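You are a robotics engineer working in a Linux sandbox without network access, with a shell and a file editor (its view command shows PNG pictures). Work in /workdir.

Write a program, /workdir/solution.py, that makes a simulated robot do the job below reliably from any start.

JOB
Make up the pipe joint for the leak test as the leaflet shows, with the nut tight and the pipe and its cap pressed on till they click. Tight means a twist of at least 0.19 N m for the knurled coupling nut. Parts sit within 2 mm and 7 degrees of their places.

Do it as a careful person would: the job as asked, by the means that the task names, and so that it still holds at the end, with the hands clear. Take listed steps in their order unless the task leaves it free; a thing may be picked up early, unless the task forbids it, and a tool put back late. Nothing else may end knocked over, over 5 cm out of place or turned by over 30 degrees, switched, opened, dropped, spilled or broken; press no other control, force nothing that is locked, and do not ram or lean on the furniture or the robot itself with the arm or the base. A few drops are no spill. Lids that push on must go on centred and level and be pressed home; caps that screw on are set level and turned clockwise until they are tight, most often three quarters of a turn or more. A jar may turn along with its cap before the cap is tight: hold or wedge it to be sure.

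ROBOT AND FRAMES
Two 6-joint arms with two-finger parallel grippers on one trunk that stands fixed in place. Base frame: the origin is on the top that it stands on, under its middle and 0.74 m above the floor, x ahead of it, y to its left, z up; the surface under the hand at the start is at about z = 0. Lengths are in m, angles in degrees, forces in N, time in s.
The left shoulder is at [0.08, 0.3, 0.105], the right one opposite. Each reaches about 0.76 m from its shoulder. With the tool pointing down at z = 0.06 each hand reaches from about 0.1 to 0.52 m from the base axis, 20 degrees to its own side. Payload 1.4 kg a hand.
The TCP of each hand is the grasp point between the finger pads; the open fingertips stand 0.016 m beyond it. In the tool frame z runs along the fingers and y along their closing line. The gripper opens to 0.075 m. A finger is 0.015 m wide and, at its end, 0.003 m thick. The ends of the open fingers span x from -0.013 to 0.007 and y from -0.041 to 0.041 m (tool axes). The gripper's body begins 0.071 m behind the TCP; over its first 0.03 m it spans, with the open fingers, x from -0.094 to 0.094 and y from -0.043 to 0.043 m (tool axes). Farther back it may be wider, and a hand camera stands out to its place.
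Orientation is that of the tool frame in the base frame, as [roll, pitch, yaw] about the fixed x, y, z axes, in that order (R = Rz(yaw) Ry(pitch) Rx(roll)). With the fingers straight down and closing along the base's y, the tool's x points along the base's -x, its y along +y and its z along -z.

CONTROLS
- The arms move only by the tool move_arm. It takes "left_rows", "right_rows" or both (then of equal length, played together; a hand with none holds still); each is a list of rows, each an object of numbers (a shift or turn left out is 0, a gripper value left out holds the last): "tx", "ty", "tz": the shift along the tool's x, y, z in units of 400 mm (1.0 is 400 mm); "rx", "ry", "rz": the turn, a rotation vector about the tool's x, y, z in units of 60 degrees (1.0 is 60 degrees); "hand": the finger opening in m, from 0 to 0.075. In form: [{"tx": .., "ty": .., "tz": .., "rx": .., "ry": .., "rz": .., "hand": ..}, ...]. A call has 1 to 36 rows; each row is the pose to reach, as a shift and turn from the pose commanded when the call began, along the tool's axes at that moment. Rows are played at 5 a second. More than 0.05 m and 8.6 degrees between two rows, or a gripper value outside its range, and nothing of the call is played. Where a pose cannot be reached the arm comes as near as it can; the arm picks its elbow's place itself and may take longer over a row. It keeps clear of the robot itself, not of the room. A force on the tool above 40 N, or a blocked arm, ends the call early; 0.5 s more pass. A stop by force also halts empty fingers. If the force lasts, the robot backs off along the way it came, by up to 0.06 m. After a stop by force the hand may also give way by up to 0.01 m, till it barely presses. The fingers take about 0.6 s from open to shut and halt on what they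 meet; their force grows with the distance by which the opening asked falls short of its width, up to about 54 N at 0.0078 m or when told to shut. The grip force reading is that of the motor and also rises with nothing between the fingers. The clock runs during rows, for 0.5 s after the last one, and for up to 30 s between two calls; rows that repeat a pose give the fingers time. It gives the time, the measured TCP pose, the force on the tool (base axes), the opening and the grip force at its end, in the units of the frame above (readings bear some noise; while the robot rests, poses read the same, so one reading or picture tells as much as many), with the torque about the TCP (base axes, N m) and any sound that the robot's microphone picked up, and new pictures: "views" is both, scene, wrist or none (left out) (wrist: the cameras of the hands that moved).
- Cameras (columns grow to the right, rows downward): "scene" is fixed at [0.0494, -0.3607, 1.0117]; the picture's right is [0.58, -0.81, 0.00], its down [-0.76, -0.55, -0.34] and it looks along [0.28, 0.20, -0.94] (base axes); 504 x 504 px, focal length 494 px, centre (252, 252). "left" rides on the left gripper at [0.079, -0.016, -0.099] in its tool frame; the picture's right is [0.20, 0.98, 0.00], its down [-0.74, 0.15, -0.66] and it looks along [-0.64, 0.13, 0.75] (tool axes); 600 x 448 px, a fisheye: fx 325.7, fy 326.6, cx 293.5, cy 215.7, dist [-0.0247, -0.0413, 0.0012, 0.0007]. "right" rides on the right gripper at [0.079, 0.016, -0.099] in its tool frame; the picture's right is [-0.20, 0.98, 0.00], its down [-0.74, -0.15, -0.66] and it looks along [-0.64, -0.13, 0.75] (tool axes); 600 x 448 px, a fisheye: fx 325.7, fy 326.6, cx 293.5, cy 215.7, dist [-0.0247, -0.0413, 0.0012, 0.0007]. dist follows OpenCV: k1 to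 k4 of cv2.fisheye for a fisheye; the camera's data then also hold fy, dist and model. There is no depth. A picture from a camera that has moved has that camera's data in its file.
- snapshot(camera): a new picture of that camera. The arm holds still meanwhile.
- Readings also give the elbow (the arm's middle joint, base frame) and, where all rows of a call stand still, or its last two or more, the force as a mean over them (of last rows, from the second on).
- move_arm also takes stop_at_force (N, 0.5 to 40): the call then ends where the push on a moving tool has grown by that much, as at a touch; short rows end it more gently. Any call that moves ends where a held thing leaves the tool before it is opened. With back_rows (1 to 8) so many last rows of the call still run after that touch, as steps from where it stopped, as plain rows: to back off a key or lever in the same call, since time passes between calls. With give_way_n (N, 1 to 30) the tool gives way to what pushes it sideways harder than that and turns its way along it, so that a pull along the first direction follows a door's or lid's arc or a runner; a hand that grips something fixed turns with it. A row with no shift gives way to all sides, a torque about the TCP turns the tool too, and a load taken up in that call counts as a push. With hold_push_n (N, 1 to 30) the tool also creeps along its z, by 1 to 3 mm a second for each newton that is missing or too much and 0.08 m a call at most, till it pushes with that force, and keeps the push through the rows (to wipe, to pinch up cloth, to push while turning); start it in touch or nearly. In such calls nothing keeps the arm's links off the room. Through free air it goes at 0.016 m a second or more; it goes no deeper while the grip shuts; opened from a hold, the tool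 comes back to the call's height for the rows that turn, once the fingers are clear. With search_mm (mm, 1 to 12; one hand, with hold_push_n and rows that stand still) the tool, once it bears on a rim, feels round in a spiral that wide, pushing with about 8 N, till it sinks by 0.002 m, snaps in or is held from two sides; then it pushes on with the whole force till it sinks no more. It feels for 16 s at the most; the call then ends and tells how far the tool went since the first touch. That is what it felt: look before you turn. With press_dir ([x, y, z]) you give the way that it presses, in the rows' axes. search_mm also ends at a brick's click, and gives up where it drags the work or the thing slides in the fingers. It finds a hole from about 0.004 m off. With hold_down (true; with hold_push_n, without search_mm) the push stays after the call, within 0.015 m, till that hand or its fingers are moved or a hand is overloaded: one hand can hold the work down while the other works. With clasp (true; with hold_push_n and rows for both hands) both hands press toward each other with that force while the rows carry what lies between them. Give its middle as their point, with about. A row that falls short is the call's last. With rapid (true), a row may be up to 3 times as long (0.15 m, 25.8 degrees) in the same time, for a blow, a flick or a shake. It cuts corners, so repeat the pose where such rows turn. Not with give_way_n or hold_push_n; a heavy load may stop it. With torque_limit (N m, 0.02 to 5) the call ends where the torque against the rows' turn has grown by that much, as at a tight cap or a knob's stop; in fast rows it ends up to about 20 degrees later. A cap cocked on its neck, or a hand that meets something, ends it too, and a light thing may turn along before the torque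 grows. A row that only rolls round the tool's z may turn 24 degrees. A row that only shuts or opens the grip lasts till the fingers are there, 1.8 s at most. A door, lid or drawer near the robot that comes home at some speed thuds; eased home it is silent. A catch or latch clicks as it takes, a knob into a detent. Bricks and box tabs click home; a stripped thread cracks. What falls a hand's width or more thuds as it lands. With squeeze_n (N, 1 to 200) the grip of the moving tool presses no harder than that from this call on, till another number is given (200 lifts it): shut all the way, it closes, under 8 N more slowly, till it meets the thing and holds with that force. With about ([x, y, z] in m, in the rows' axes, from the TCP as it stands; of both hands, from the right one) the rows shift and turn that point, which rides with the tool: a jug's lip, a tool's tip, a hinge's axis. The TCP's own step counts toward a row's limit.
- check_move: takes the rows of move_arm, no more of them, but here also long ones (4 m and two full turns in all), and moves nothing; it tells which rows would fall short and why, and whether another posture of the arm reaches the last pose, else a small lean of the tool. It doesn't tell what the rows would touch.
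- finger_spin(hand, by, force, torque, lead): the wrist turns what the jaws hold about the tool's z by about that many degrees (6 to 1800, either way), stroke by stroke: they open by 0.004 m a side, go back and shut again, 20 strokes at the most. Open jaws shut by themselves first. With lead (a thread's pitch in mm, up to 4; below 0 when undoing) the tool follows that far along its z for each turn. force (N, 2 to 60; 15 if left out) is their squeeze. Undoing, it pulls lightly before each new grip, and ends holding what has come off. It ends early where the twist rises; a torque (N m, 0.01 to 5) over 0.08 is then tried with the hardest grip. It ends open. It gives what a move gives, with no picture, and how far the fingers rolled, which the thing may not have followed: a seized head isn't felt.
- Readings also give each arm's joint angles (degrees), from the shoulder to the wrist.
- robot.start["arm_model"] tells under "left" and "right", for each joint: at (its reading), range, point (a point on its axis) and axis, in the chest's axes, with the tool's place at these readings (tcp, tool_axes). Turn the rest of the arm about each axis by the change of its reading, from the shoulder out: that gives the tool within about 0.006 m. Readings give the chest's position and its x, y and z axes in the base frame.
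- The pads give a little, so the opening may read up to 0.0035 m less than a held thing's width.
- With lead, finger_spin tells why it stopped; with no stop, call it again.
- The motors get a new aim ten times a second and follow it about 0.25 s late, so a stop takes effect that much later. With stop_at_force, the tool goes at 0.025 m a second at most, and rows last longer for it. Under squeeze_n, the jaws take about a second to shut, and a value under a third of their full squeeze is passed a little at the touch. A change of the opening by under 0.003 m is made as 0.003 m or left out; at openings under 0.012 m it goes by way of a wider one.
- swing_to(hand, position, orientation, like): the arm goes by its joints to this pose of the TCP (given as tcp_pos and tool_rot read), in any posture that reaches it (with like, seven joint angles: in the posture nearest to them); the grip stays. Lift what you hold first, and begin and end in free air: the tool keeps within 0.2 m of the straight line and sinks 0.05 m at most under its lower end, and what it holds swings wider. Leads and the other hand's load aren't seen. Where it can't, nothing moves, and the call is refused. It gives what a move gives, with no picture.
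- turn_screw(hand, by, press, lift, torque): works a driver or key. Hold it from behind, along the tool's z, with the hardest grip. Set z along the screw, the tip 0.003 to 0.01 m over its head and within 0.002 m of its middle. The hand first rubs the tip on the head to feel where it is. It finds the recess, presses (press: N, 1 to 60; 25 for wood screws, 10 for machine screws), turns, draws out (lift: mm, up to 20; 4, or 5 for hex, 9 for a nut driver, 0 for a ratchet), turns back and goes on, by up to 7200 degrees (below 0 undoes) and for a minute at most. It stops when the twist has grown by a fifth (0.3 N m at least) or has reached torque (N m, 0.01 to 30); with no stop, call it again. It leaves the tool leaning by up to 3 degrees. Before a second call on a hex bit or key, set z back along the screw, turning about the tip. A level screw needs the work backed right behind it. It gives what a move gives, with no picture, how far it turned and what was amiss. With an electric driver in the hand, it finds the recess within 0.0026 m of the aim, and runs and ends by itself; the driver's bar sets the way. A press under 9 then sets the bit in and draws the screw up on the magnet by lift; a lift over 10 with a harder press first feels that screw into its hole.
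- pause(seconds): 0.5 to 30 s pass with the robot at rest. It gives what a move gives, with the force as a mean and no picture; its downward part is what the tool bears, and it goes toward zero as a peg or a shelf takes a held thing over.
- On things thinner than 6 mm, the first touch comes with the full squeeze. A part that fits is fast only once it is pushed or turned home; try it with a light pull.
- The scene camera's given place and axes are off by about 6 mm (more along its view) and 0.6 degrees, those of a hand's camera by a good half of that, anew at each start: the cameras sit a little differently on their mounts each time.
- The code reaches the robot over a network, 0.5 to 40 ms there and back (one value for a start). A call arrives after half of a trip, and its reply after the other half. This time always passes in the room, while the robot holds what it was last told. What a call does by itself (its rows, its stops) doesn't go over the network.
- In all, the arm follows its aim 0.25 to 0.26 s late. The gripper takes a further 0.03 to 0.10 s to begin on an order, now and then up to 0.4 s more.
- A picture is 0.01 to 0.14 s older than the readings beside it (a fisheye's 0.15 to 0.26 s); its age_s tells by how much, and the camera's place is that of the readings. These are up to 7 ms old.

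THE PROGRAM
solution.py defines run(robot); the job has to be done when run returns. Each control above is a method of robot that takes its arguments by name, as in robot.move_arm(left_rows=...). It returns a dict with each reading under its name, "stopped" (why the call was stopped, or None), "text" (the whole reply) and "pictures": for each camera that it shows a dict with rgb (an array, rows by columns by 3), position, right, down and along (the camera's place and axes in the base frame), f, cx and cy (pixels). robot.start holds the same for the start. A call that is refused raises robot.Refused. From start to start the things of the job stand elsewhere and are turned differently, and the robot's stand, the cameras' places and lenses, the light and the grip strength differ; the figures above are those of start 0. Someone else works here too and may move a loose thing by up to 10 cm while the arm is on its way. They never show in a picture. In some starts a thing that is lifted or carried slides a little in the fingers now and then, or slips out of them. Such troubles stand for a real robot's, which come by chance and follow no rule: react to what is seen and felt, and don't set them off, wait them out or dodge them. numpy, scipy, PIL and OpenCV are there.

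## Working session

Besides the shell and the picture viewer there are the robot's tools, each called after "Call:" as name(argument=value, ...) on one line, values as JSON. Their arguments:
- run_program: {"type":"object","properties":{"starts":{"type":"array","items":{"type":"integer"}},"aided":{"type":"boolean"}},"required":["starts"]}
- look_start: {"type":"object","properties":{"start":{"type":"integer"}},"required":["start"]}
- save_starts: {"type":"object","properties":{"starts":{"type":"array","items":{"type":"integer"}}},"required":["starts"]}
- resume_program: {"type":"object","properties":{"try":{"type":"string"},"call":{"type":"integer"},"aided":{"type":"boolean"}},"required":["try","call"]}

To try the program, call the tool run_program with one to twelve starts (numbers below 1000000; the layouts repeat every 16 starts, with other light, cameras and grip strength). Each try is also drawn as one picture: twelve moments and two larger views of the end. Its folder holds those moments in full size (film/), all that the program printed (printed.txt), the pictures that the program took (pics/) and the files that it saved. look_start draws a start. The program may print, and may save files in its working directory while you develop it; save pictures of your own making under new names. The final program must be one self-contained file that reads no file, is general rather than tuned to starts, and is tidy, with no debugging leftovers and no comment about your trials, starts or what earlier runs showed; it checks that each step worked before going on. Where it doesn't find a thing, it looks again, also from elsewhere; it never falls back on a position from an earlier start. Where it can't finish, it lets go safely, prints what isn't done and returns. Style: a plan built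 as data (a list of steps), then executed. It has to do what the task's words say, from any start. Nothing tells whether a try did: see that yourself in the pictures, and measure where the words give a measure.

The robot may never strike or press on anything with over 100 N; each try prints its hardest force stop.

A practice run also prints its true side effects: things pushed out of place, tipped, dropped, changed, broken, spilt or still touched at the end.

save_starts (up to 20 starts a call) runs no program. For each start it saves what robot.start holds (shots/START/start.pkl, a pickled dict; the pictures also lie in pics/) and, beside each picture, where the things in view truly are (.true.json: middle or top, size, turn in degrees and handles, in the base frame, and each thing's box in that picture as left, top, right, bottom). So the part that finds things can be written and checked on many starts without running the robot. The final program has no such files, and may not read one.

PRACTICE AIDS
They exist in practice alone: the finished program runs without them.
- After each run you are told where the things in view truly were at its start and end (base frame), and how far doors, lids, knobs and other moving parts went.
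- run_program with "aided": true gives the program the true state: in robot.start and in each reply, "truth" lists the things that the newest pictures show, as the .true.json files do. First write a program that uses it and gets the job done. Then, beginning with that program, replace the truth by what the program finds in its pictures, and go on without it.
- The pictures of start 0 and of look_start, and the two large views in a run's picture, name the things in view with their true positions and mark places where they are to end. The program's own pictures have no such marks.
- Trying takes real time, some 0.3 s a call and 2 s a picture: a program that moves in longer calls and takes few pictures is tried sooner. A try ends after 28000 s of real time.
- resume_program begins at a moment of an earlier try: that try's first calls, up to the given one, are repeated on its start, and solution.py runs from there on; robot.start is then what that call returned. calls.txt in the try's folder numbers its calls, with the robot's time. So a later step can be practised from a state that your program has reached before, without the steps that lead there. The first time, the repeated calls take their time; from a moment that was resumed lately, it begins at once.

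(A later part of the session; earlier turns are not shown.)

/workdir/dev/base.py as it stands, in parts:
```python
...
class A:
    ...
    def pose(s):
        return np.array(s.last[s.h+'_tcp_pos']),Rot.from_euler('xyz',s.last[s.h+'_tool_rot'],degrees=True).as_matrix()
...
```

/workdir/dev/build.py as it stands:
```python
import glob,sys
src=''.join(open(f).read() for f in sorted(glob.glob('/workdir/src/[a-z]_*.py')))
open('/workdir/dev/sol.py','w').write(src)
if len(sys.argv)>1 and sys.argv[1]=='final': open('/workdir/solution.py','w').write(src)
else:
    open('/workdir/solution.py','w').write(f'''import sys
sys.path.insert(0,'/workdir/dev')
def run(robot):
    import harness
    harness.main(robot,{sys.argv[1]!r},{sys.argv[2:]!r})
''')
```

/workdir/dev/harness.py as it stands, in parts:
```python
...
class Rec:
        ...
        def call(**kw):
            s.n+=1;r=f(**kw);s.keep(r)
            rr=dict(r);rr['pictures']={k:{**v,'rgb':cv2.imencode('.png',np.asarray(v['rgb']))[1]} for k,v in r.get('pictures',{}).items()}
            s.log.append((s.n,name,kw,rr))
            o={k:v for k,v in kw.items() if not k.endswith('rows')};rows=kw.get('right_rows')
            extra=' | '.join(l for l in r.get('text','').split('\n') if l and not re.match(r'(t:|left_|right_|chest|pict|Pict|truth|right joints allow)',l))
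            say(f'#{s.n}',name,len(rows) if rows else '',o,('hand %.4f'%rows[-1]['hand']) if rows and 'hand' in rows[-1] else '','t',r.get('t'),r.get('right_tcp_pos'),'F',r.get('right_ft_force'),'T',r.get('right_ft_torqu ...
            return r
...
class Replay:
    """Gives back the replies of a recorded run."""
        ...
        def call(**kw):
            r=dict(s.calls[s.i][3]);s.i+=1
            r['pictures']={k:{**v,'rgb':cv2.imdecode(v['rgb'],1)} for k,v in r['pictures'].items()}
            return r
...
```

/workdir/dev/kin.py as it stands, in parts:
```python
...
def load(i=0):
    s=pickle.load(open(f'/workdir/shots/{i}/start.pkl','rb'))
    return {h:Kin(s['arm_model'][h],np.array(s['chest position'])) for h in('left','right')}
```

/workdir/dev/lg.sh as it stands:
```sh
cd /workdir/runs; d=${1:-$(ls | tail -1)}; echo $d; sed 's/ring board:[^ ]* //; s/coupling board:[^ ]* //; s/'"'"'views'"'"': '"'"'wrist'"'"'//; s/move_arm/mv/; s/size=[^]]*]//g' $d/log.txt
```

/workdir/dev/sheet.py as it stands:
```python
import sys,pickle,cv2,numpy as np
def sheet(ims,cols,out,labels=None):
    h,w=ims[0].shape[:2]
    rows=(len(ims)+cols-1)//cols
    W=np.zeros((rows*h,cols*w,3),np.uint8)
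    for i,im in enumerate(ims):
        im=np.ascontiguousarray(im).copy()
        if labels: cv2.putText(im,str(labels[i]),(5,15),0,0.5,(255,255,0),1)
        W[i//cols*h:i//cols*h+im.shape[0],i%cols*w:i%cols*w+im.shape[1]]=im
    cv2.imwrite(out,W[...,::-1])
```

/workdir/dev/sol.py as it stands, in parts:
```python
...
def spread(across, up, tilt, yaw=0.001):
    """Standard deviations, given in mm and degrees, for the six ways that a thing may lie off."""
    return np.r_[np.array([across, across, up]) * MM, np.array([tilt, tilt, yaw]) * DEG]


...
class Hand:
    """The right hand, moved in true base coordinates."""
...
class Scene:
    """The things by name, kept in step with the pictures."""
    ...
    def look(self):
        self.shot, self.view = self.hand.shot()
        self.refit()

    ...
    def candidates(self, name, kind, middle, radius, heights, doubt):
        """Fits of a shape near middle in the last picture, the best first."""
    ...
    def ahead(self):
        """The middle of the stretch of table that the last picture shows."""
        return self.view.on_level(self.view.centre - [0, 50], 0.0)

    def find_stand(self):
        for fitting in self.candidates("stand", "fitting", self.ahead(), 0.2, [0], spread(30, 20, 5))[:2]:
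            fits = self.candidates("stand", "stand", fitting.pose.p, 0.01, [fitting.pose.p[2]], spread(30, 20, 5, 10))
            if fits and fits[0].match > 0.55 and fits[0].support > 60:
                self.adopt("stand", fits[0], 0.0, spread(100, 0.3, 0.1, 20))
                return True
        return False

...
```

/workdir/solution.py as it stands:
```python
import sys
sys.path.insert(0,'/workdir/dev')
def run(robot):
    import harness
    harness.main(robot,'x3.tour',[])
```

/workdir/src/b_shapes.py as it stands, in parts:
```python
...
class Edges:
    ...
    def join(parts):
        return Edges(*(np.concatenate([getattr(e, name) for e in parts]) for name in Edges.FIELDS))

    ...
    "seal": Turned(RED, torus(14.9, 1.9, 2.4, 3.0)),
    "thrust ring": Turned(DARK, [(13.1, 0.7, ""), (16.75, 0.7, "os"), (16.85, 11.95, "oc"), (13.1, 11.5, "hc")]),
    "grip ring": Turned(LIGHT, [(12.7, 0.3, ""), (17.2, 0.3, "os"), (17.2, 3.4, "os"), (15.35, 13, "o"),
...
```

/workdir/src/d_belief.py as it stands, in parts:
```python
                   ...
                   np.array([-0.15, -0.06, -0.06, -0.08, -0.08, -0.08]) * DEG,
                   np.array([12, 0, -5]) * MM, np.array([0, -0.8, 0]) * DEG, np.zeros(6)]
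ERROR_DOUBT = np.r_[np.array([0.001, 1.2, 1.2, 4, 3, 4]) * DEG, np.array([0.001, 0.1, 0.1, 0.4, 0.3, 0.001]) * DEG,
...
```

Call:
run_program(starts=[16,17,20,21,22,23,24,25], aided=true)

```text
start 16: the program ran to its end; ended at 16 s after 10 calls; force stops 0; side effects: none; picture: runs/021_start16/film.png
truly, at the start (base frame, m): fitting stand middle [0.38, -0.2, 0.043], turned -90.0 degrees; rubber seal middle [0.35, 0.04, 0.023], turned -90.0 degrees; thrust ring middle [0.382, 0.107, 0.014], turned 161.0 degrees; grip ring middle [0.44, 0.04, 0.023], turned -90.0 degrees; pipe liner middle [0.44, 0.12, 0.022], turned -90.0 degrees; marked pipe middle [0.434, -0.521, 0.068], turned -91.0 degrees; knurled coupling nut middle [0.346, -0.444, 0.029], turned -91.0 degrees; push-on cap middle [0.436, -0.44, 0.031], turned -91.0 degrees; coupling board middle [0.385, -0.48, 0.014], turned -91.0 degrees; pipe joint leaflet middle [0.62, -0.204, 0.133], turned -92.0 degrees; ring board middle [0.395, 0.08, 0.012], turned -90.0 degrees
truly, at the end (base frame, m): fitting stand middle [0.38, -0.2, 0.043], turned -90.0 degrees; rubber seal middle [0.35, 0.04, 0.023], turned -90.0 degrees; thrust ring middle [0.382, 0.107, 0.014], turned 161.0 degrees; grip ring middle [0.44, 0.04, 0.023], turned -90.0 degrees; pipe liner middle [0.44, 0.12, 0.022], turned -90.0 degrees; marked pipe middle [0.434, -0.521, 0.068], turned -91.0 degrees; knurled coupling nut middle [0.346, -0.444, 0.029], turned -91.0 degrees; push-on cap middle [0.436, -0.44, 0.031], turned -91.0 degrees; coupling board middle [0.385, -0.48, 0.014], turned -91.0 degrees; ring board middle [0.395, 0.08, 0.012], turned -90.0 degrees; pipe joint leaflet middle [0.62, -0.204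, 0.133], turned -92.0 degrees

start 17: the program ran to its end; ended at 18 s after 10 calls; force stops 0; side effects: none; picture: runs/021_start17/film.png
truly, at the start (base frame, m): fitting stand middle [0.38, -0.2, 0.043], turned -90.0 degrees; rubber seal middle [0.35, 0.04, 0.023], turned -90.0 degrees; thrust ring middle [0.35, 0.12, 0.022], turned -90.0 degrees; grip ring middle [0.44, 0.04, 0.023], turned -90.0 degrees; pipe liner middle [0.407, 0.112, 0.022], turned -146.0 degrees; marked pipe middle [0.424, -0.535, 0.068], turned -95.0 degrees; knurled coupling nut middle [0.342, -0.452, 0.029], turned -95.0 degrees; push-on cap middle [0.345, -0.526, 0.031], turned 75.0 degrees; coupling board middle [0.378, -0.491, 0.014], turned -95.0 degrees; ring board middle [0.395, 0.08, 0.012], turned -90.0 degrees
truly, at the end (base frame, m): fitting stand middle [0.38, -0.2, 0.043], turned -90.0 degrees; rubber seal middle [0.35, 0.04, 0.023], turned -90.0 degrees; thrust ring middle [0.35, 0.12, 0.022], turned -90.0 degrees; grip ring middle [0.44, 0.04, 0.023], turned -90.0 degrees; pipe liner middle [0.407, 0.112, 0.022], turned -146.0 degrees; marked pipe middle [0.424, -0.535, 0.068], turned -95.0 degrees; knurled coupling nut middle [0.342, -0.452, 0.029], turned -95.0 degrees; push-on cap middle [0.345, -0.526, 0.031], turned 75.0 degrees; coupling board middle [0.378, -0.491, 0.014], turned -95.0 degrees; ring board middle [0.395, 0.08, 0.012], turned -90.0 degrees; pipe joint leaflet middle [0.614, -0.18, 0.133], turned -89.0 degrees

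start 20: the program ran to its end; ended at 16 s after 10 calls; force stops 0; side effects: none; picture: runs/021_start20/film.png
truly, at the start (base frame, m): fitting stand middle [0.38, -0.2, 0.043], turned -90.0 degrees; rubber seal middle [0.35, 0.04, 0.023], turned -90.0 degrees; thrust ring middle [0.35, 0.12, 0.022], turned -90.0 degrees; grip ring middle [0.44, 0.04, 0.023], turned -90.0 degrees; pipe liner middle [0.399, 0.136, 0.022], turned 95.0 degrees; marked pipe middle [0.443, -0.52, 0.068], turned -96.0 degrees; knurled coupling nut middle [0.342, -0.499, 0.029], turned -146.0 degrees; push-on cap middle [0.44, -0.47, 0.031], turned -95.0 degrees; coupling board middle [0.397, -0.475, 0.014], turned -96.0 degrees; ring board middle [0.395, 0.08, 0.012], turned -90.0 degrees
truly, at the end (base frame, m): fitting stand middle [0.38, -0.2, 0.043], turned -90.0 degrees; rubber seal middle [0.35, 0.04, 0.023], turned -90.0 degrees; thrust ring middle [0.35, 0.12, 0.022], turned -90.0 degrees; grip ring middle [0.44, 0.04, 0.023], turned -90.0 degrees; pipe liner middle [0.399, 0.136, 0.022], turned 95.0 degrees; marked pipe middle [0.443, -0.52, 0.068], turned -96.0 degrees; knurled coupling nut middle [0.342, -0.499, 0.029], turned -146.0 degrees; push-on cap middle [0.44, -0.47, 0.031], turned -95.0 degrees; ring board middle [0.395, 0.08, 0.012], turned -90.0 degrees; coupling board middle [0.397, -0.475, 0.014], turned -96.0 degrees

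start 21: the program ran to its end; ended at 17 s after 10 calls; force stops 0; side effects: none; picture: runs/021_start21/film.png
truly, at the start (base frame, m): fitting stand middle [0.38, -0.2, 0.043], turned -90.0 degrees; rubber seal middle [0.35, 0.04, 0.023], turned -90.0 degrees; thrust ring middle [0.35, 0.12, 0.022], turned -90.0 degrees; grip ring middle [0.44, 0.04, 0.023], turned -90.0 degrees; pipe liner middle [0.41, 0.091, 0.022], turned -107.0 degrees; marked pipe middle [0.438, -0.526, 0.068], turned -87.0 degrees; knurled coupling nut middle [0.339, -0.529, 0.029], turned 148.0 degrees; push-on cap middle [0.396, -0.445, 0.031], turned -157.0 degrees; coupling board middle [0.385, -0.489, 0.014], turned -87.0 degrees; ring board middle [0.395, 0.08, 0.012], turned -90.0 degrees
truly, at the end (base frame, m): fitting stand middle [0.38, -0.2, 0.043], turned -90.0 degrees; rubber seal middle [0.35, 0.04, 0.023], turned -90.0 degrees; thrust ring middle [0.35, 0.12, 0.022], turned -90.0 degrees; grip ring middle [0.44, 0.04, 0.023], turned -90.0 degrees; pipe liner middle [0.41, 0.091, 0.022], turned -107.0 degrees; marked pipe middle [0.438, -0.526, 0.068], turned -87.0 degrees; knurled coupling nut middle [0.339, -0.529, 0.029], turned 148.0 degrees; push-on cap middle [0.396, -0.445, 0.031], turned -157.0 degrees; ring board middle [0.395, 0.08, 0.012], turned -90.0 degrees; coupling board middle [0.385, -0.489, 0.014], turned -87.0 degrees

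start 22: the program ran to its end; ended at 15 s after 10 calls; force stops 0; side effects: none; picture: runs/021_start22/film.png
truly, at the start (base frame, m): fitting stand middle [0.33, -0.2, 0.043], turned -90.0 degrees; rubber seal middle [0.3, 0.04, 0.023], turned -90.0 degrees; thrust ring middle [0.3, 0.12, 0.022], turned -90.0 degrees; grip ring middle [0.39, 0.04, 0.023], turned -90.0 degrees; pipe liner middle [0.375, 0.107, 0.022], turned -166.0 degrees; marked pipe middle [0.397, -0.519, 0.068], turned -95.0 degrees; knurled coupling nut middle [0.319, -0.487, 0.029], turned -45.0 degrees; push-on cap middle [0.404, -0.439, 0.031], turned -95.0 degrees; coupling board middle [0.35, -0.475, 0.014], turned -95.0 degrees; pipe joint leaflet middle [0.584, -0.161, 0.133], turned -89.0 degrees; ring board middle [0.345, 0.08, 0.012], turned -90.0 degrees
truly, at the end (base frame, m): fitting stand middle [0.33, -0.2, 0.043], turned -90.0 degrees; rubber seal middle [0.3, 0.04, 0.023], turned -90.0 degrees; thrust ring middle [0.3, 0.12, 0.022], turned -90.0 degrees; grip ring middle [0.39, 0.04, 0.023], turned -90.0 degrees; pipe liner middle [0.375, 0.107, 0.022], turned -166.0 degrees; marked pipe middle [0.397, -0.519, 0.068], turned -95.0 degrees; knurled coupling nut middle [0.319, -0.487, 0.029], turned -45.0 degrees; push-on cap middle [0.404, -0.439, 0.031], turned -95.0 degrees; coupling board middle [0.35, -0.475, 0.014], turned -95.0 degrees; ring board middle [0.345, 0.08, 0.012], turned -90.0 degrees; pipe joint leaflet middle [0.584, -0.161, 0.133], turned -89.0 degrees

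start 23: the program ran to its end; ended at 17 s after 10 calls; force stops 0; side effects: none; picture: runs/021_start23/film.png
truly, at the start (base frame, m): fitting stand middle [0.33, -0.2, 0.043], turned -90.0 degrees; rubber seal middle [0.3, 0.04, 0.023], turned -90.0 degrees; thrust ring middle [0.3, 0.12, 0.022], turned -90.0 degrees; grip ring middle [0.39, 0.04, 0.023], turned -90.0 degrees; pipe liner middle [0.364, 0.087, 0.022], turned -6.0 degrees; marked pipe middle [0.405, -0.516, 0.068], turned -86.0 degrees; knurled coupling nut middle [0.315, -0.521, 0.029], turned -86.0 degrees; push-on cap middle [0.399, -0.436, 0.031], turned -86.0 degrees; coupling board middle [0.352, -0.48, 0.014], turned -86.0 degrees; ring board middle [0.345, 0.08, 0.012], turned -90.0 degrees
truly, at the end (base frame, m): fitting stand middle [0.33, -0.2, 0.043], turned -90.0 degrees; rubber seal middle [0.3, 0.04, 0.023], turned -90.0 degrees; thrust ring middle [0.3, 0.12, 0.022], turned -90.0 degrees; grip ring middle [0.39, 0.04, 0.023], turned -90.0 degrees; pipe liner middle [0.364, 0.087, 0.022], turned -6.0 degrees; marked pipe middle [0.405, -0.516, 0.068], turned -86.0 degrees; knurled coupling nut middle [0.315, -0.521, 0.029], turned -86.0 degrees; push-on cap middle [0.399, -0.436, 0.031], turned -86.0 degrees; ring board middle [0.345, 0.08, 0.012], turned -90.0 degrees; coupling board middle [0.352, -0.48, 0.014], turned -86.0 degrees

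start 24: the program ran to its end; ended at 17 s after 10 calls; force stops 0; side effects: none; picture: runs/021_start24/film.png
truly, at the start (base frame, m): fitting stand middle [0.33, -0.2, 0.043], turned -90.0 degrees; rubber seal middle [0.3, 0.04, 0.023], turned -90.0 degrees; thrust ring middle [0.3, 0.12, 0.022], turned -90.0 degrees; grip ring middle [0.39, 0.04, 0.023], turned -90.0 degrees; pipe liner middle [0.39, 0.12, 0.022], turned -90.0 degrees; marked pipe middle [0.361, -0.534, 0.068], turned -101.0 degrees; knurled coupling nut middle [0.286, -0.444, 0.029], turned -100.0 degrees; push-on cap middle [0.289, -0.514, 0.031], turned -42.0 degrees; coupling board middle [0.319, -0.485, 0.014], turned -101.0 degrees; ring board middle [0.345, 0.08, 0.012], turned -90.0 degrees
truly, at the end (base frame, m): fitting stand middle [0.33, -0.2, 0.043], turned -90.0 degrees; rubber seal middle [0.3, 0.04, 0.023], turned -90.0 degrees; thrust ring middle [0.3, 0.12, 0.022], turned -90.0 degrees; grip ring middle [0.39, 0.04, 0.023], turned -90.0 degrees; pipe liner middle [0.39, 0.12, 0.022], turned -90.0 degrees; marked pipe middle [0.361, -0.534, 0.068], turned -101.0 degrees; knurled coupling nut middle [0.286, -0.444, 0.029], turned -100.0 degrees; push-on cap middle [0.289, -0.514, 0.031], turned -42.0 degrees; coupling board middle [0.319, -0.485, 0.014], turned -101.0 degrees; ring board middle [0.345, 0.08, 0.012], turned -90.0 degrees

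start 25: the program ran to its end; ended at 17 s after 10 calls; force stops 0; side effects: none; picture: runs/021_start25/film.png
truly, at the start (base frame, m): fitting stand middle [0.38, -0.2, 0.043], turned -90.0 degrees; rubber seal middle [0.35, 0.04, 0.023], turned -90.0 degrees; thrust ring middle [0.35, 0.12, 0.022], turned -90.0 degrees; grip ring middle [0.44, 0.04, 0.023], turned -90.0 degrees; pipe liner middle [0.44, 0.12, 0.022], turned -90.0 degrees; marked pipe middle [0.444, -0.514, 0.068], turned -88.0 degrees; knurled coupling nut middle [0.433, -0.436, 0.029], turned 16.0 degrees; push-on cap middle [0.388, -0.532, 0.031], turned 94.0 degrees; coupling board middle [0.393, -0.476, 0.014], turned -88.0 degrees; ring board middle [0.395, 0.08, 0.012], turned -90.0 degrees
truly, at the end (base frame, m): fitting stand middle [0.38, -0.2, 0.043], turned -90.0 degrees; rubber seal middle [0.35, 0.04, 0.023], turned -90.0 degrees; thrust ring middle [0.35, 0.12, 0.022], turned -90.0 degrees; grip ring middle [0.44, 0.04, 0.023], turned -90.0 degrees; pipe liner middle [0.44, 0.12, 0.022], turned -90.0 degrees; marked pipe middle [0.444, -0.514, 0.068], turned -88.0 degrees; knurled coupling nut middle [0.433, -0.436, 0.029], turned 16.0 degrees; push-on cap middle [0.388, -0.532, 0.031], turned 94.0 degrees; ring board middle [0.395, 0.08, 0.012], turned -90.0 degrees; coupling board middle [0.393, -0.476, 0.014], turned -88.0 degrees
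```

```bash
cd /workdir/dev; sed -i 's/np.array(\[12, 0, -5\]) \* MM/np.array([0, 0, -5]) * MM/' ../src/d_belief.py
sed -i 's/(16.85, 11.95, "oc"), (13.1, 11.5, "hc")/(16.85, 11.95, "oc"), (13.1, 11.5, "c")/' ../src/b_shapes.py
python build.py x3.tour
cat > p1.py <<'EOF'
import sys,time
from harness import *
import harness as H
def true_of(T,n):
    for k,t in T.items():
        if k.endswith(n) or (n=='pipe' and k=='marked pipe'): 
            return np.array([t['centre'][0]-(0.013 if n=='stand' else 0),t['centre'][1],t['foot_top_z'][0]])
def go(run):
    R=Replay(run);T={}
    for c in R.calls:
        for t in c[3].get('truth') or []: T[t['name']]=t
    hand=Hand(R);sc=Scene(hand);sc.look()
    for i in range(10):
        hand.call('move_arm');sc.look()
        if i==0: print(run,'stand',sc.find_stand(),(sc['stand'].pose.p-true_of(T,'stand'))*1e3)
        off=(sc['stand'].pose.p-true_of(T,'stand'))
        out=['v%d st %.2f/%.0f'%(i,sc['stand'].match,sc['stand'].support)]
        if i in (3,5,7,9):
            names=('ring board','seal','thrust ring','grip ring','liner') if i<6 else ('coupling board','pipe','nut','cap')
            for n in names:
                t0=time.time()
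                if 'board' in n: f=sc.candidates(n,'board',sc.ahead(),0.12,[0],spread(30,10,2,10))
                else: f=sc.candidates(n,n,sc.ahead(),0.17,[0.012],spread(20,6,0.5))
                out.append(n[:6]+':'+','.join('%s%.2f/%.0f'%('T' if np.linalg.norm((x.pose.p-true_of(T,n)-off)[:2])<0.025 else 'f',x.match,x.support) for x in f[:3]))
            print('  ',*out)
for r in sys.argv[1:]: go(r)
EOF
time python p1.py 021_start16 021_start17 021_start20 021_start22
```

```text
021_start16 stand True [-2.09  4.01 -0.01]
   v3 st 0.72/90 ring b:T1.00/83,f0.48/36,f0.33/24 seal:T1.00/76,f0.42/26,f0.39/24 thrust:f0.75/50,T0.76/44,f0.46/23 grip r:T1.00/54,f0.37/19,f0.35/16 liner:T1.00/38,f0.37/16,f0.23/11
   v5 st 0.73/22 ring b:T0.99/107,T0.60/69,f0.60/61 seal:T1.00/96,f0.46/31,f0.40/27 thrust:T0.82/58,f0.63/54,f0.44/27 grip r:T1.00/68,f0.48/19,f0.39/16 liner:T1.00/46,f0.27/15,f0.26/15
   v7 st 0.78/42 coupli:T0.93/77,f0.49/29,f0.47/27 pipe:T0.96/93,T0.96/93,T0.68/67 nut:T0.99/103,T0.34/37,f0.31/25 cap:T0.94/64,f0.44/44,f0.32/23
   v9 st 0.74/52 coupli:T0.94/96,f0.66/46,f0.33/31 pipe:T0.98/82,T0.79/62,T0.62/55 nut:T1.00/109,f0.51/19,f0.40/25 cap:T0.94/82,f0.64/14,f0.38/40
021_start17 stand True [ -9.11 -11.88  -0.  ]
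   v3 st 0.73/91 ring b:f0.82/55,f0.34/30,f0.35/28 seal:T1.00/77,f0.41/25,T0.20/16 thrust:f0.71/46,T0.67/28,f0.43/23 grip r:T1.00/54,f0.39/11,f0.37/11 liner:T1.00/42,T0.43/17,f0.26/11
   v5 st 0.82/39 ring b:T0.99/103,f0.75/59,f0.44/28 seal:T1.00/94,f0.67/32,f0.19/17 thrust:T0.71/27,f0.51/42,f0.42/27 grip r:T1.00/68,T1.00/68,f0.38/15 liner:T1.00/48,f0.30/15,f0.24/13
   v7 st 0.80/76 coupli:T0.96/82,f0.91/67,f0.91/67 pipe:T0.98/95,T0.59/45,f0.33/37 nut:T0.97/100,f0.35/28,f0.28/22 cap:T0.84/70,f0.38/36,f0.34/34
   v9 st 0.78/76 coupli:f0.67/40,T0.54/52,f0.53/30 pipe:T1.00/38,T0.94/30,f0.40/27 nut:T0.95/102,f0.47/21,T0.30/34 cap:T0.89/80,f0.55/27,f0.32/34Traceback (most recent call last):
  File "/workdir/dev/p1.py", line 26, in <module>
    for r in sys.argv[1:]: go(r)
                           ~~^^^
  File "/workdir/dev/p1.py", line 15, in go
    if i==0: print(run,'stand',sc.find_stand(),(sc['stand'].pose.p-true_of(T,'stand'))*1e3)
                                                ~~^^^^^^^^^
  File "/workdir/dev/sol.py", line 914, in __getitem__
    return self.things[name]
           ~~~~~~~~~~~^^^^^^
KeyError: 'stand'

real	0m21.463s
user	0m19.622s
sys	0m0.217s
```

```bash
cd /workdir/dev; cat > p2.py <<'EOF'
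import sys
from harness import *
from sheet import sheet
ims=[]
for run in sys.argv[1:]:
    R=Replay(run);hand=Hand(R);sc=Scene(hand);sc.look();hand.call('move_arm');sc.look()
    out=[]
    for f in sc.candidates("stand", "fitting", sc.ahead(), 0.2, [0], spread(30, 20, 5))[:3]:
        fits = sc.candidates("stand", "stand", f.pose.p, 0.01, [f.pose.p[2]], spread(30, 20, 5, 10))
        out.append('%s %.2f/%.0f -> '%(f.pose.p*1e3,f.match,f.support)+' '.join('%.2f/%.0f'%(g.match,g.support) for g in fits[:2]))
    print(run,*out,sep=' | ')
    ims.append(sc.view.rgb[:330,60:540])
sheet(ims,4,'/workdir/pics/o.png',sys.argv[1:])
EOF
python p2.py $(cd ../runs; ls -d 021*)
```

```text
021_start16 | [ 363.38 -200.04   -5.76] 0.72/71 -> 0.71/114 0.71/113 | [ 363.32 -199.99   -5.73] 0.72/70 -> 0.71/114 0.71/113 | [ 451.58 -447.85  -59.37] 0.58/41 -> 0.47/47 0.42/47
021_start17 | [ 373.26 -190.4     7.28] 0.72/70 -> 0.68/92 0.68/92 | [ 257.42 -382.27   13.21] 0.43/46 -> 0.35/64 0.34/59 | [ 510.1  -262.11   -1.26] 0.39/31 -> 0.42/46 0.41/48
021_start20 | [ 582.12 -594.19  -52.71] 0.56/32 ->  | [ 328.6  -206.33  -14.5 ] 0.43/41 -> 0.30/42 0.28/44 | [ 285.   -400.35   48.2 ] 0.38/47 -> 0.26/44 0.21/42
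021_start21 | [ 332.17 -221.59  -17.16] 0.50/47 -> 0.39/56 0.37/50 | [ 468.31 -563.53  -34.37] 0.37/24 ->  | [ 314.   -425.37   -7.89] 0.33/33 -> 0.29/46 0.28/41
021_start22 | [ 283.62 -211.78    2.76] 0.63/70 -> 0.75/128 0.74/127 | [ 423.48 -233.62   -4.09] 0.31/28 -> 0.35/42 0.33/42 | [ 350.4  -389.57    8.51] 0.26/25 -> 0.37/53 0.35/49
021_start23 | [ 554.18 -612.2   -42.39] 0.63/38 ->  | [ 373.97 -504.01   -9.16] 0.35/29 -> 0.30/39 0.28/37 | [ 370.24 -502.21   -6.78] 0.34/29 -> 0.34/44 0.29/38
021_start24 | [ 304.82 -193.3    -4.9 ] 0.67/69 -> 0.73/107 0.73/107 | [ 293.17 -204.94    6.87] 0.58/62 -> 0.73/107 0.73/107 | [ 246.62 -394.67    6.67] 0.37/35 -> 0.32/57 0.31/47
021_start25 | [ 359.07 -199.87    2.86] 0.66/65 -> 0.77/104 0.77/104 | [ 347.29 -209.12   12.25] 0.64/64 -> 0.77/104 0.76/103 | [ 394.64 -412.51    8.98] 0.51/47 -> 0.39/55 0.39/55
```

View /workdir/pics/o.png

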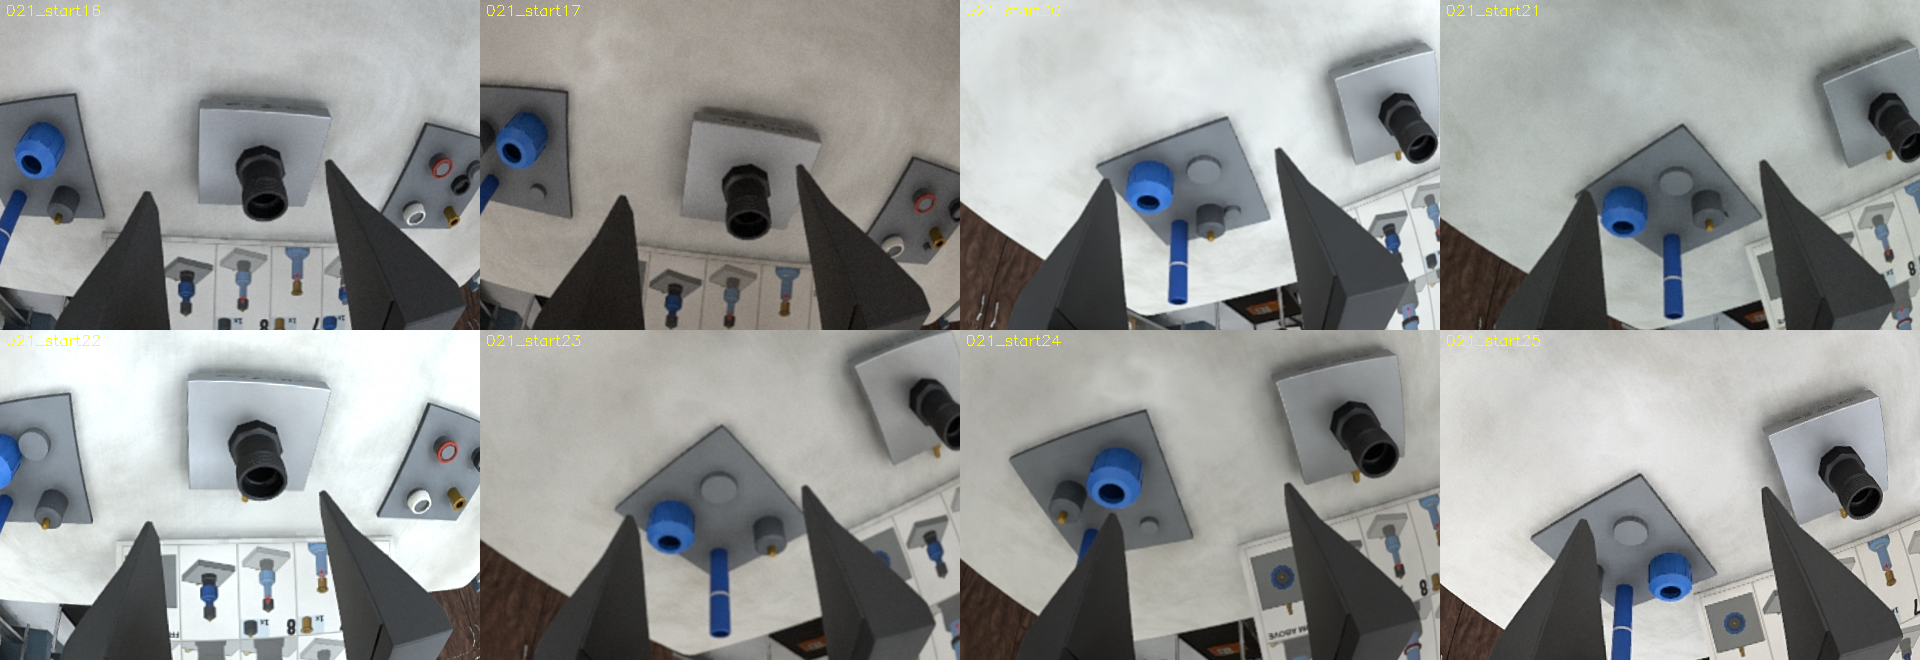

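```bash
cd /workdir/dev; for s in 16 20 21 23 24 25; do sh lg.sh 021_start$s | sed 's/ T \[[^]]*\]//' | cut -c1-330 | sed -n 2,3p; done; python - <<'EOF'
import pickle
for s in (16,20,21,23,24,25):
    st,l=pickle.load(open(f'../runs/021_start{s}/log.pkl','rb'))
    print(st['right_tcp_pos'],st['right_tool_rot'],st['right_joint angles'],l[0][3]['right_joint angles'],l[0][3]['right_tool_rot'],l[0][3]['pictures']['right']['position'],l[0][3]['pictures']['right']['age_s'])
EOF
```

```text
#1 mv 9 {}  t 2.8 [0.243, -0.2414, 0.2033] F [-0.4, -1.3, -0.9] o 0.075 0.0 
#2 mv 3 {}  t 4.0 [0.287, -0.2143, 0.1749] F [1.2, 0.3, 3.0] o 0.075 0.0 
#1 mv 20 {}  t 3.8 [0.2115, -0.3574, 0.1982] F [0.8, -1.0, -0.4] o 0.075 0.0 right hand out of reach, approached as far as the arm can: row 14 (row 14: joint 4 at its end (1 is at the shoulder); short by 0.011 m and 3.0 degrees)
#2 mv 3 {}  t 4.9 [0.2618, -0.3598, 0.1704] F [-0.7, 0.3, 0.7] o 0.075 0.2 
#1 mv 21 {}  t 3.8 [0.2026, -0.3709, 0.1986] F [0.4, -1.7, 0.9] o 0.0749 0.0 right hand out of reach, approached as far as the arm can: row 15 (row 15: joint 4 at its end (1 is at the shoulder); short by 0.023 m and 7.0 degrees)
#2 mv 3 {}  t 5.0 [0.2529, -0.3772, 0.171] F [-0.1, -0.4, 1.2] o 0.0749 0.1 
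#1 mv 21 {}  t 4.0 [0.2017, -0.374, 0.1981] F [-1.4, -1.3, -1.9] o 0.075 0.2 right hand out of reach, approached as far as the arm can: row 15 (row 15: joint 4 at its end (1 is at the shoulder); short by 0.024 m and 7.0 degrees)
#2 mv 3 {}  t 5.2 [0.2491, -0.3824, 0.1701] F [-0.3, 0.3, 0.7] o 0.075 0.1 
#1 mv 20 {}  t 4.1 [0.2203, -0.3267, 0.1979] F [0.3, -1.4, -0.2] o 0.075 0.0 right hand out of reach, approached as far as the arm can: row 16 (row 16: joint 4 at its end (1 is at the shoulder); short by 0.022 m and 7.0 degrees)
#2 mv 3 {}  t 5.2 [0.2695, -0.319, 0.1725] F [-0.5, 0.2, -0.2] o 0.075 0.2 
#1 mv 19 {}  t 3.9 [0.2203, -0.3308, 0.1982] F [1.3, -0.2, 0.6] o 0.075 0.0 right hand out of reach, approached as far as the arm can: row 15 (row 15: joint 4 at its end (1 is at the shoulder); short by 0.024 m and 7.0 degrees)
#2 mv 3 {}  t 5.1 [0.2698, -0.3271, 0.1712] F [-2.4, 0.2, -1.6] o 0.075 0.0 
[0.3972, -0.2966, 0.122] [179.8, -1.4, -180.0] [0.4, 25.9, 0.0, 73.6, 81.9, 89.7, 0.4] [17.5, -12.4, 0.0, 96.6, 87.5, 89.8, 0.7] [179.7, 8.3, -163.3] [ 0.1493 -0.2528  0.2887] 0.205
[0.2076, -0.5193, 0.1214] [-179.4, -0.1, 179.8] [-48.6, 3.8, 0.0, 101.5, 74.3, 90.5, -48.4] [-20.3, -19.9, 0.0, 102.9, 87.6, 89.9, -2.1] [-179.7, 9.4, 161.8] [ 0.1264 -0.312   0.2813] 0.236
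[0.1972, -0.5245, 0.1218] [-179.4, -0.4, 180.0] [-50.7, 3.3, 0.0, 101.9, 74.5, 90.7, -50.7] [-25.6, -20.8, 0.0, 103.4, 87.6, 90.1, -2.3] [-179.4, 9.8, 156.8] [ 0.1227 -0.3177  0.2816] 0.167
[0.1891, -0.5283, 0.1218] [-179.5, -0.2, -180.0] [-52.6, 2.9, 0.0, 102.4, 74.5, 90.4, -52.6] [-26.9, -20.5, 0.0, 103.3, 87.6, 90.0, -2.4] [-179.6, 9.6, 155.5] [ 0.1227 -0.319   0.2819] 0.175
[0.206, -0.5197, 0.1216] [-179.5, -0.2, 179.9] [-48.9, 3.7, 0.0, 101.5, 74.5, 90.4, -48.8] [-9.0, -19.7, 0.0, 102.9, 87.5, 90.4, -0.1] [-179.6, 9.3, 171.1] [ 0.1304 -0.2956  0.2821] 0.199
[0.2166, -0.511, 0.1207] [-179.7, -0.7, -179.9] [-46.0, 4.3, 0.0, 101.2, 74.7, 90.8, -46.1] [-10.7, -19.5, 0.0, 102.7, 87.5, 90.1, -0.2] [-179.9, 9.3, 169.5] [ 0.1304 -0.2976  0.2819] 0.246
```

```bash
cd /workdir/dev; python - <<'EOF'
import pickle,glob,numpy as np,json
for s in range(20):
    try: st=pickle.load(open(f'../shots/{s}/start.pkl','rb'))
    except: continue
    T={t['name']:t for t in json.load(open(f'../shots/{s}/pics/000_scene.true.json'))['things']}
    print(s,st['right_tcp_pos'],st['left_tcp_pos'],[T[k]['centre'][:2] for k in ('fitting stand','marked pipe') if k in T])
print(np.degrees(0),st['arm_model']['right']['range'])
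EOF
```

```text
0 [0.3968, -0.2965, 0.1219] [0.3978, 0.2962, 0.1165] [[0.38, -0.2], [0.434, -0.521]]
1 [0.2098, -0.5169, 0.1227] [0.3964, 0.2965, 0.1116] [[0.38, -0.2], [0.424, -0.535]]
2 [0.2142, -0.5152, 0.1217] [0.3964, 0.2967, 0.1167] [[0.38, -0.2], [0.449, -0.509]]
3 [0.1808, -0.5322, 0.1219] [0.3929, 0.2966, 0.1178] [[0.28, -0.2], [0.337, -0.523]]
4 [0.2075, -0.5193, 0.1215] [0.3967, 0.2966, 0.1164] [[0.38, -0.2], [0.443, -0.52]]
5 [0.1972, -0.5245, 0.1217] [0.397, 0.2968, 0.1171] [[0.38, -0.2], [0.438, -0.526]]
6 [0.3947, -0.2963, 0.1267] [0.3987, 0.2967, 0.1151] [[0.33, -0.2], [0.397, -0.519]]
7 [0.1889, -0.5286, 0.122] [0.3957, 0.2967, 0.117] [[0.33, -0.2], [0.405, -0.516]]
8 [0.2057, -0.5198, 0.1219] [0.3967, 0.297, 0.117] [[0.33, -0.2], [0.361, -0.534]]
9 [0.2167, -0.5112, 0.1208] [0.3963, 0.2965, 0.1114] [[0.38, -0.2], [0.444, -0.514]]
10 [0.2091, -0.5171, 0.1273] [0.3976, 0.2962, 0.1091] [[0.38, -0.2], [0.445, -0.52]]
11 [0.2068, -0.5204, 0.1224] [0.3968, 0.2966, 0.1176] [[0.38, -0.2], [0.425, -0.511]]
12 [0.1947, -0.5251, 0.1218] [0.3983, 0.2966, 0.1107] [[0.33, -0.2], [0.382, -0.51]]
13 [0.2047, -0.52, 0.1221] [0.3969, 0.2964, 0.1171] [[0.38, -0.2], [0.433, -0.526]]
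14 [0.199, -0.5224, 0.1216] [0.3972, 0.2968, 0.117] [[0.38, -0.2], [0.433, -0.533]]
15 [0.3965, -0.2965, 0.1216] [0.3966, 0.2965, 0.1161] [[0.38, -0.2], [0.438, -0.502]]
16 [0.3972, -0.2966, 0.122] [0.3981, 0.2962, 0.1164] [[0.38, -0.2], [0.434, -0.521]]
17 [0.2099, -0.517, 0.1226] [0.3966, 0.2966, 0.1114] [[0.38, -0.2], [0.424, -0.535]]
18 [0.2144, -0.5153, 0.1216] [0.3965, 0.2967, 0.1166] [[0.38, -0.2], [0.449, -0.509]]
19 [0.1808, -0.5321, 0.1219] [0.3925, 0.2965, 0.1177] [[0.28, -0.2], [0.337, -0.523]]
0.0 [[-148.0, 173.0], [-88.0, 118.0], [0.0, 0.0], [2.0, 175.0], [-88.0, 88.0], [2.0, 178.0], [-118.0, 118.0]]
```

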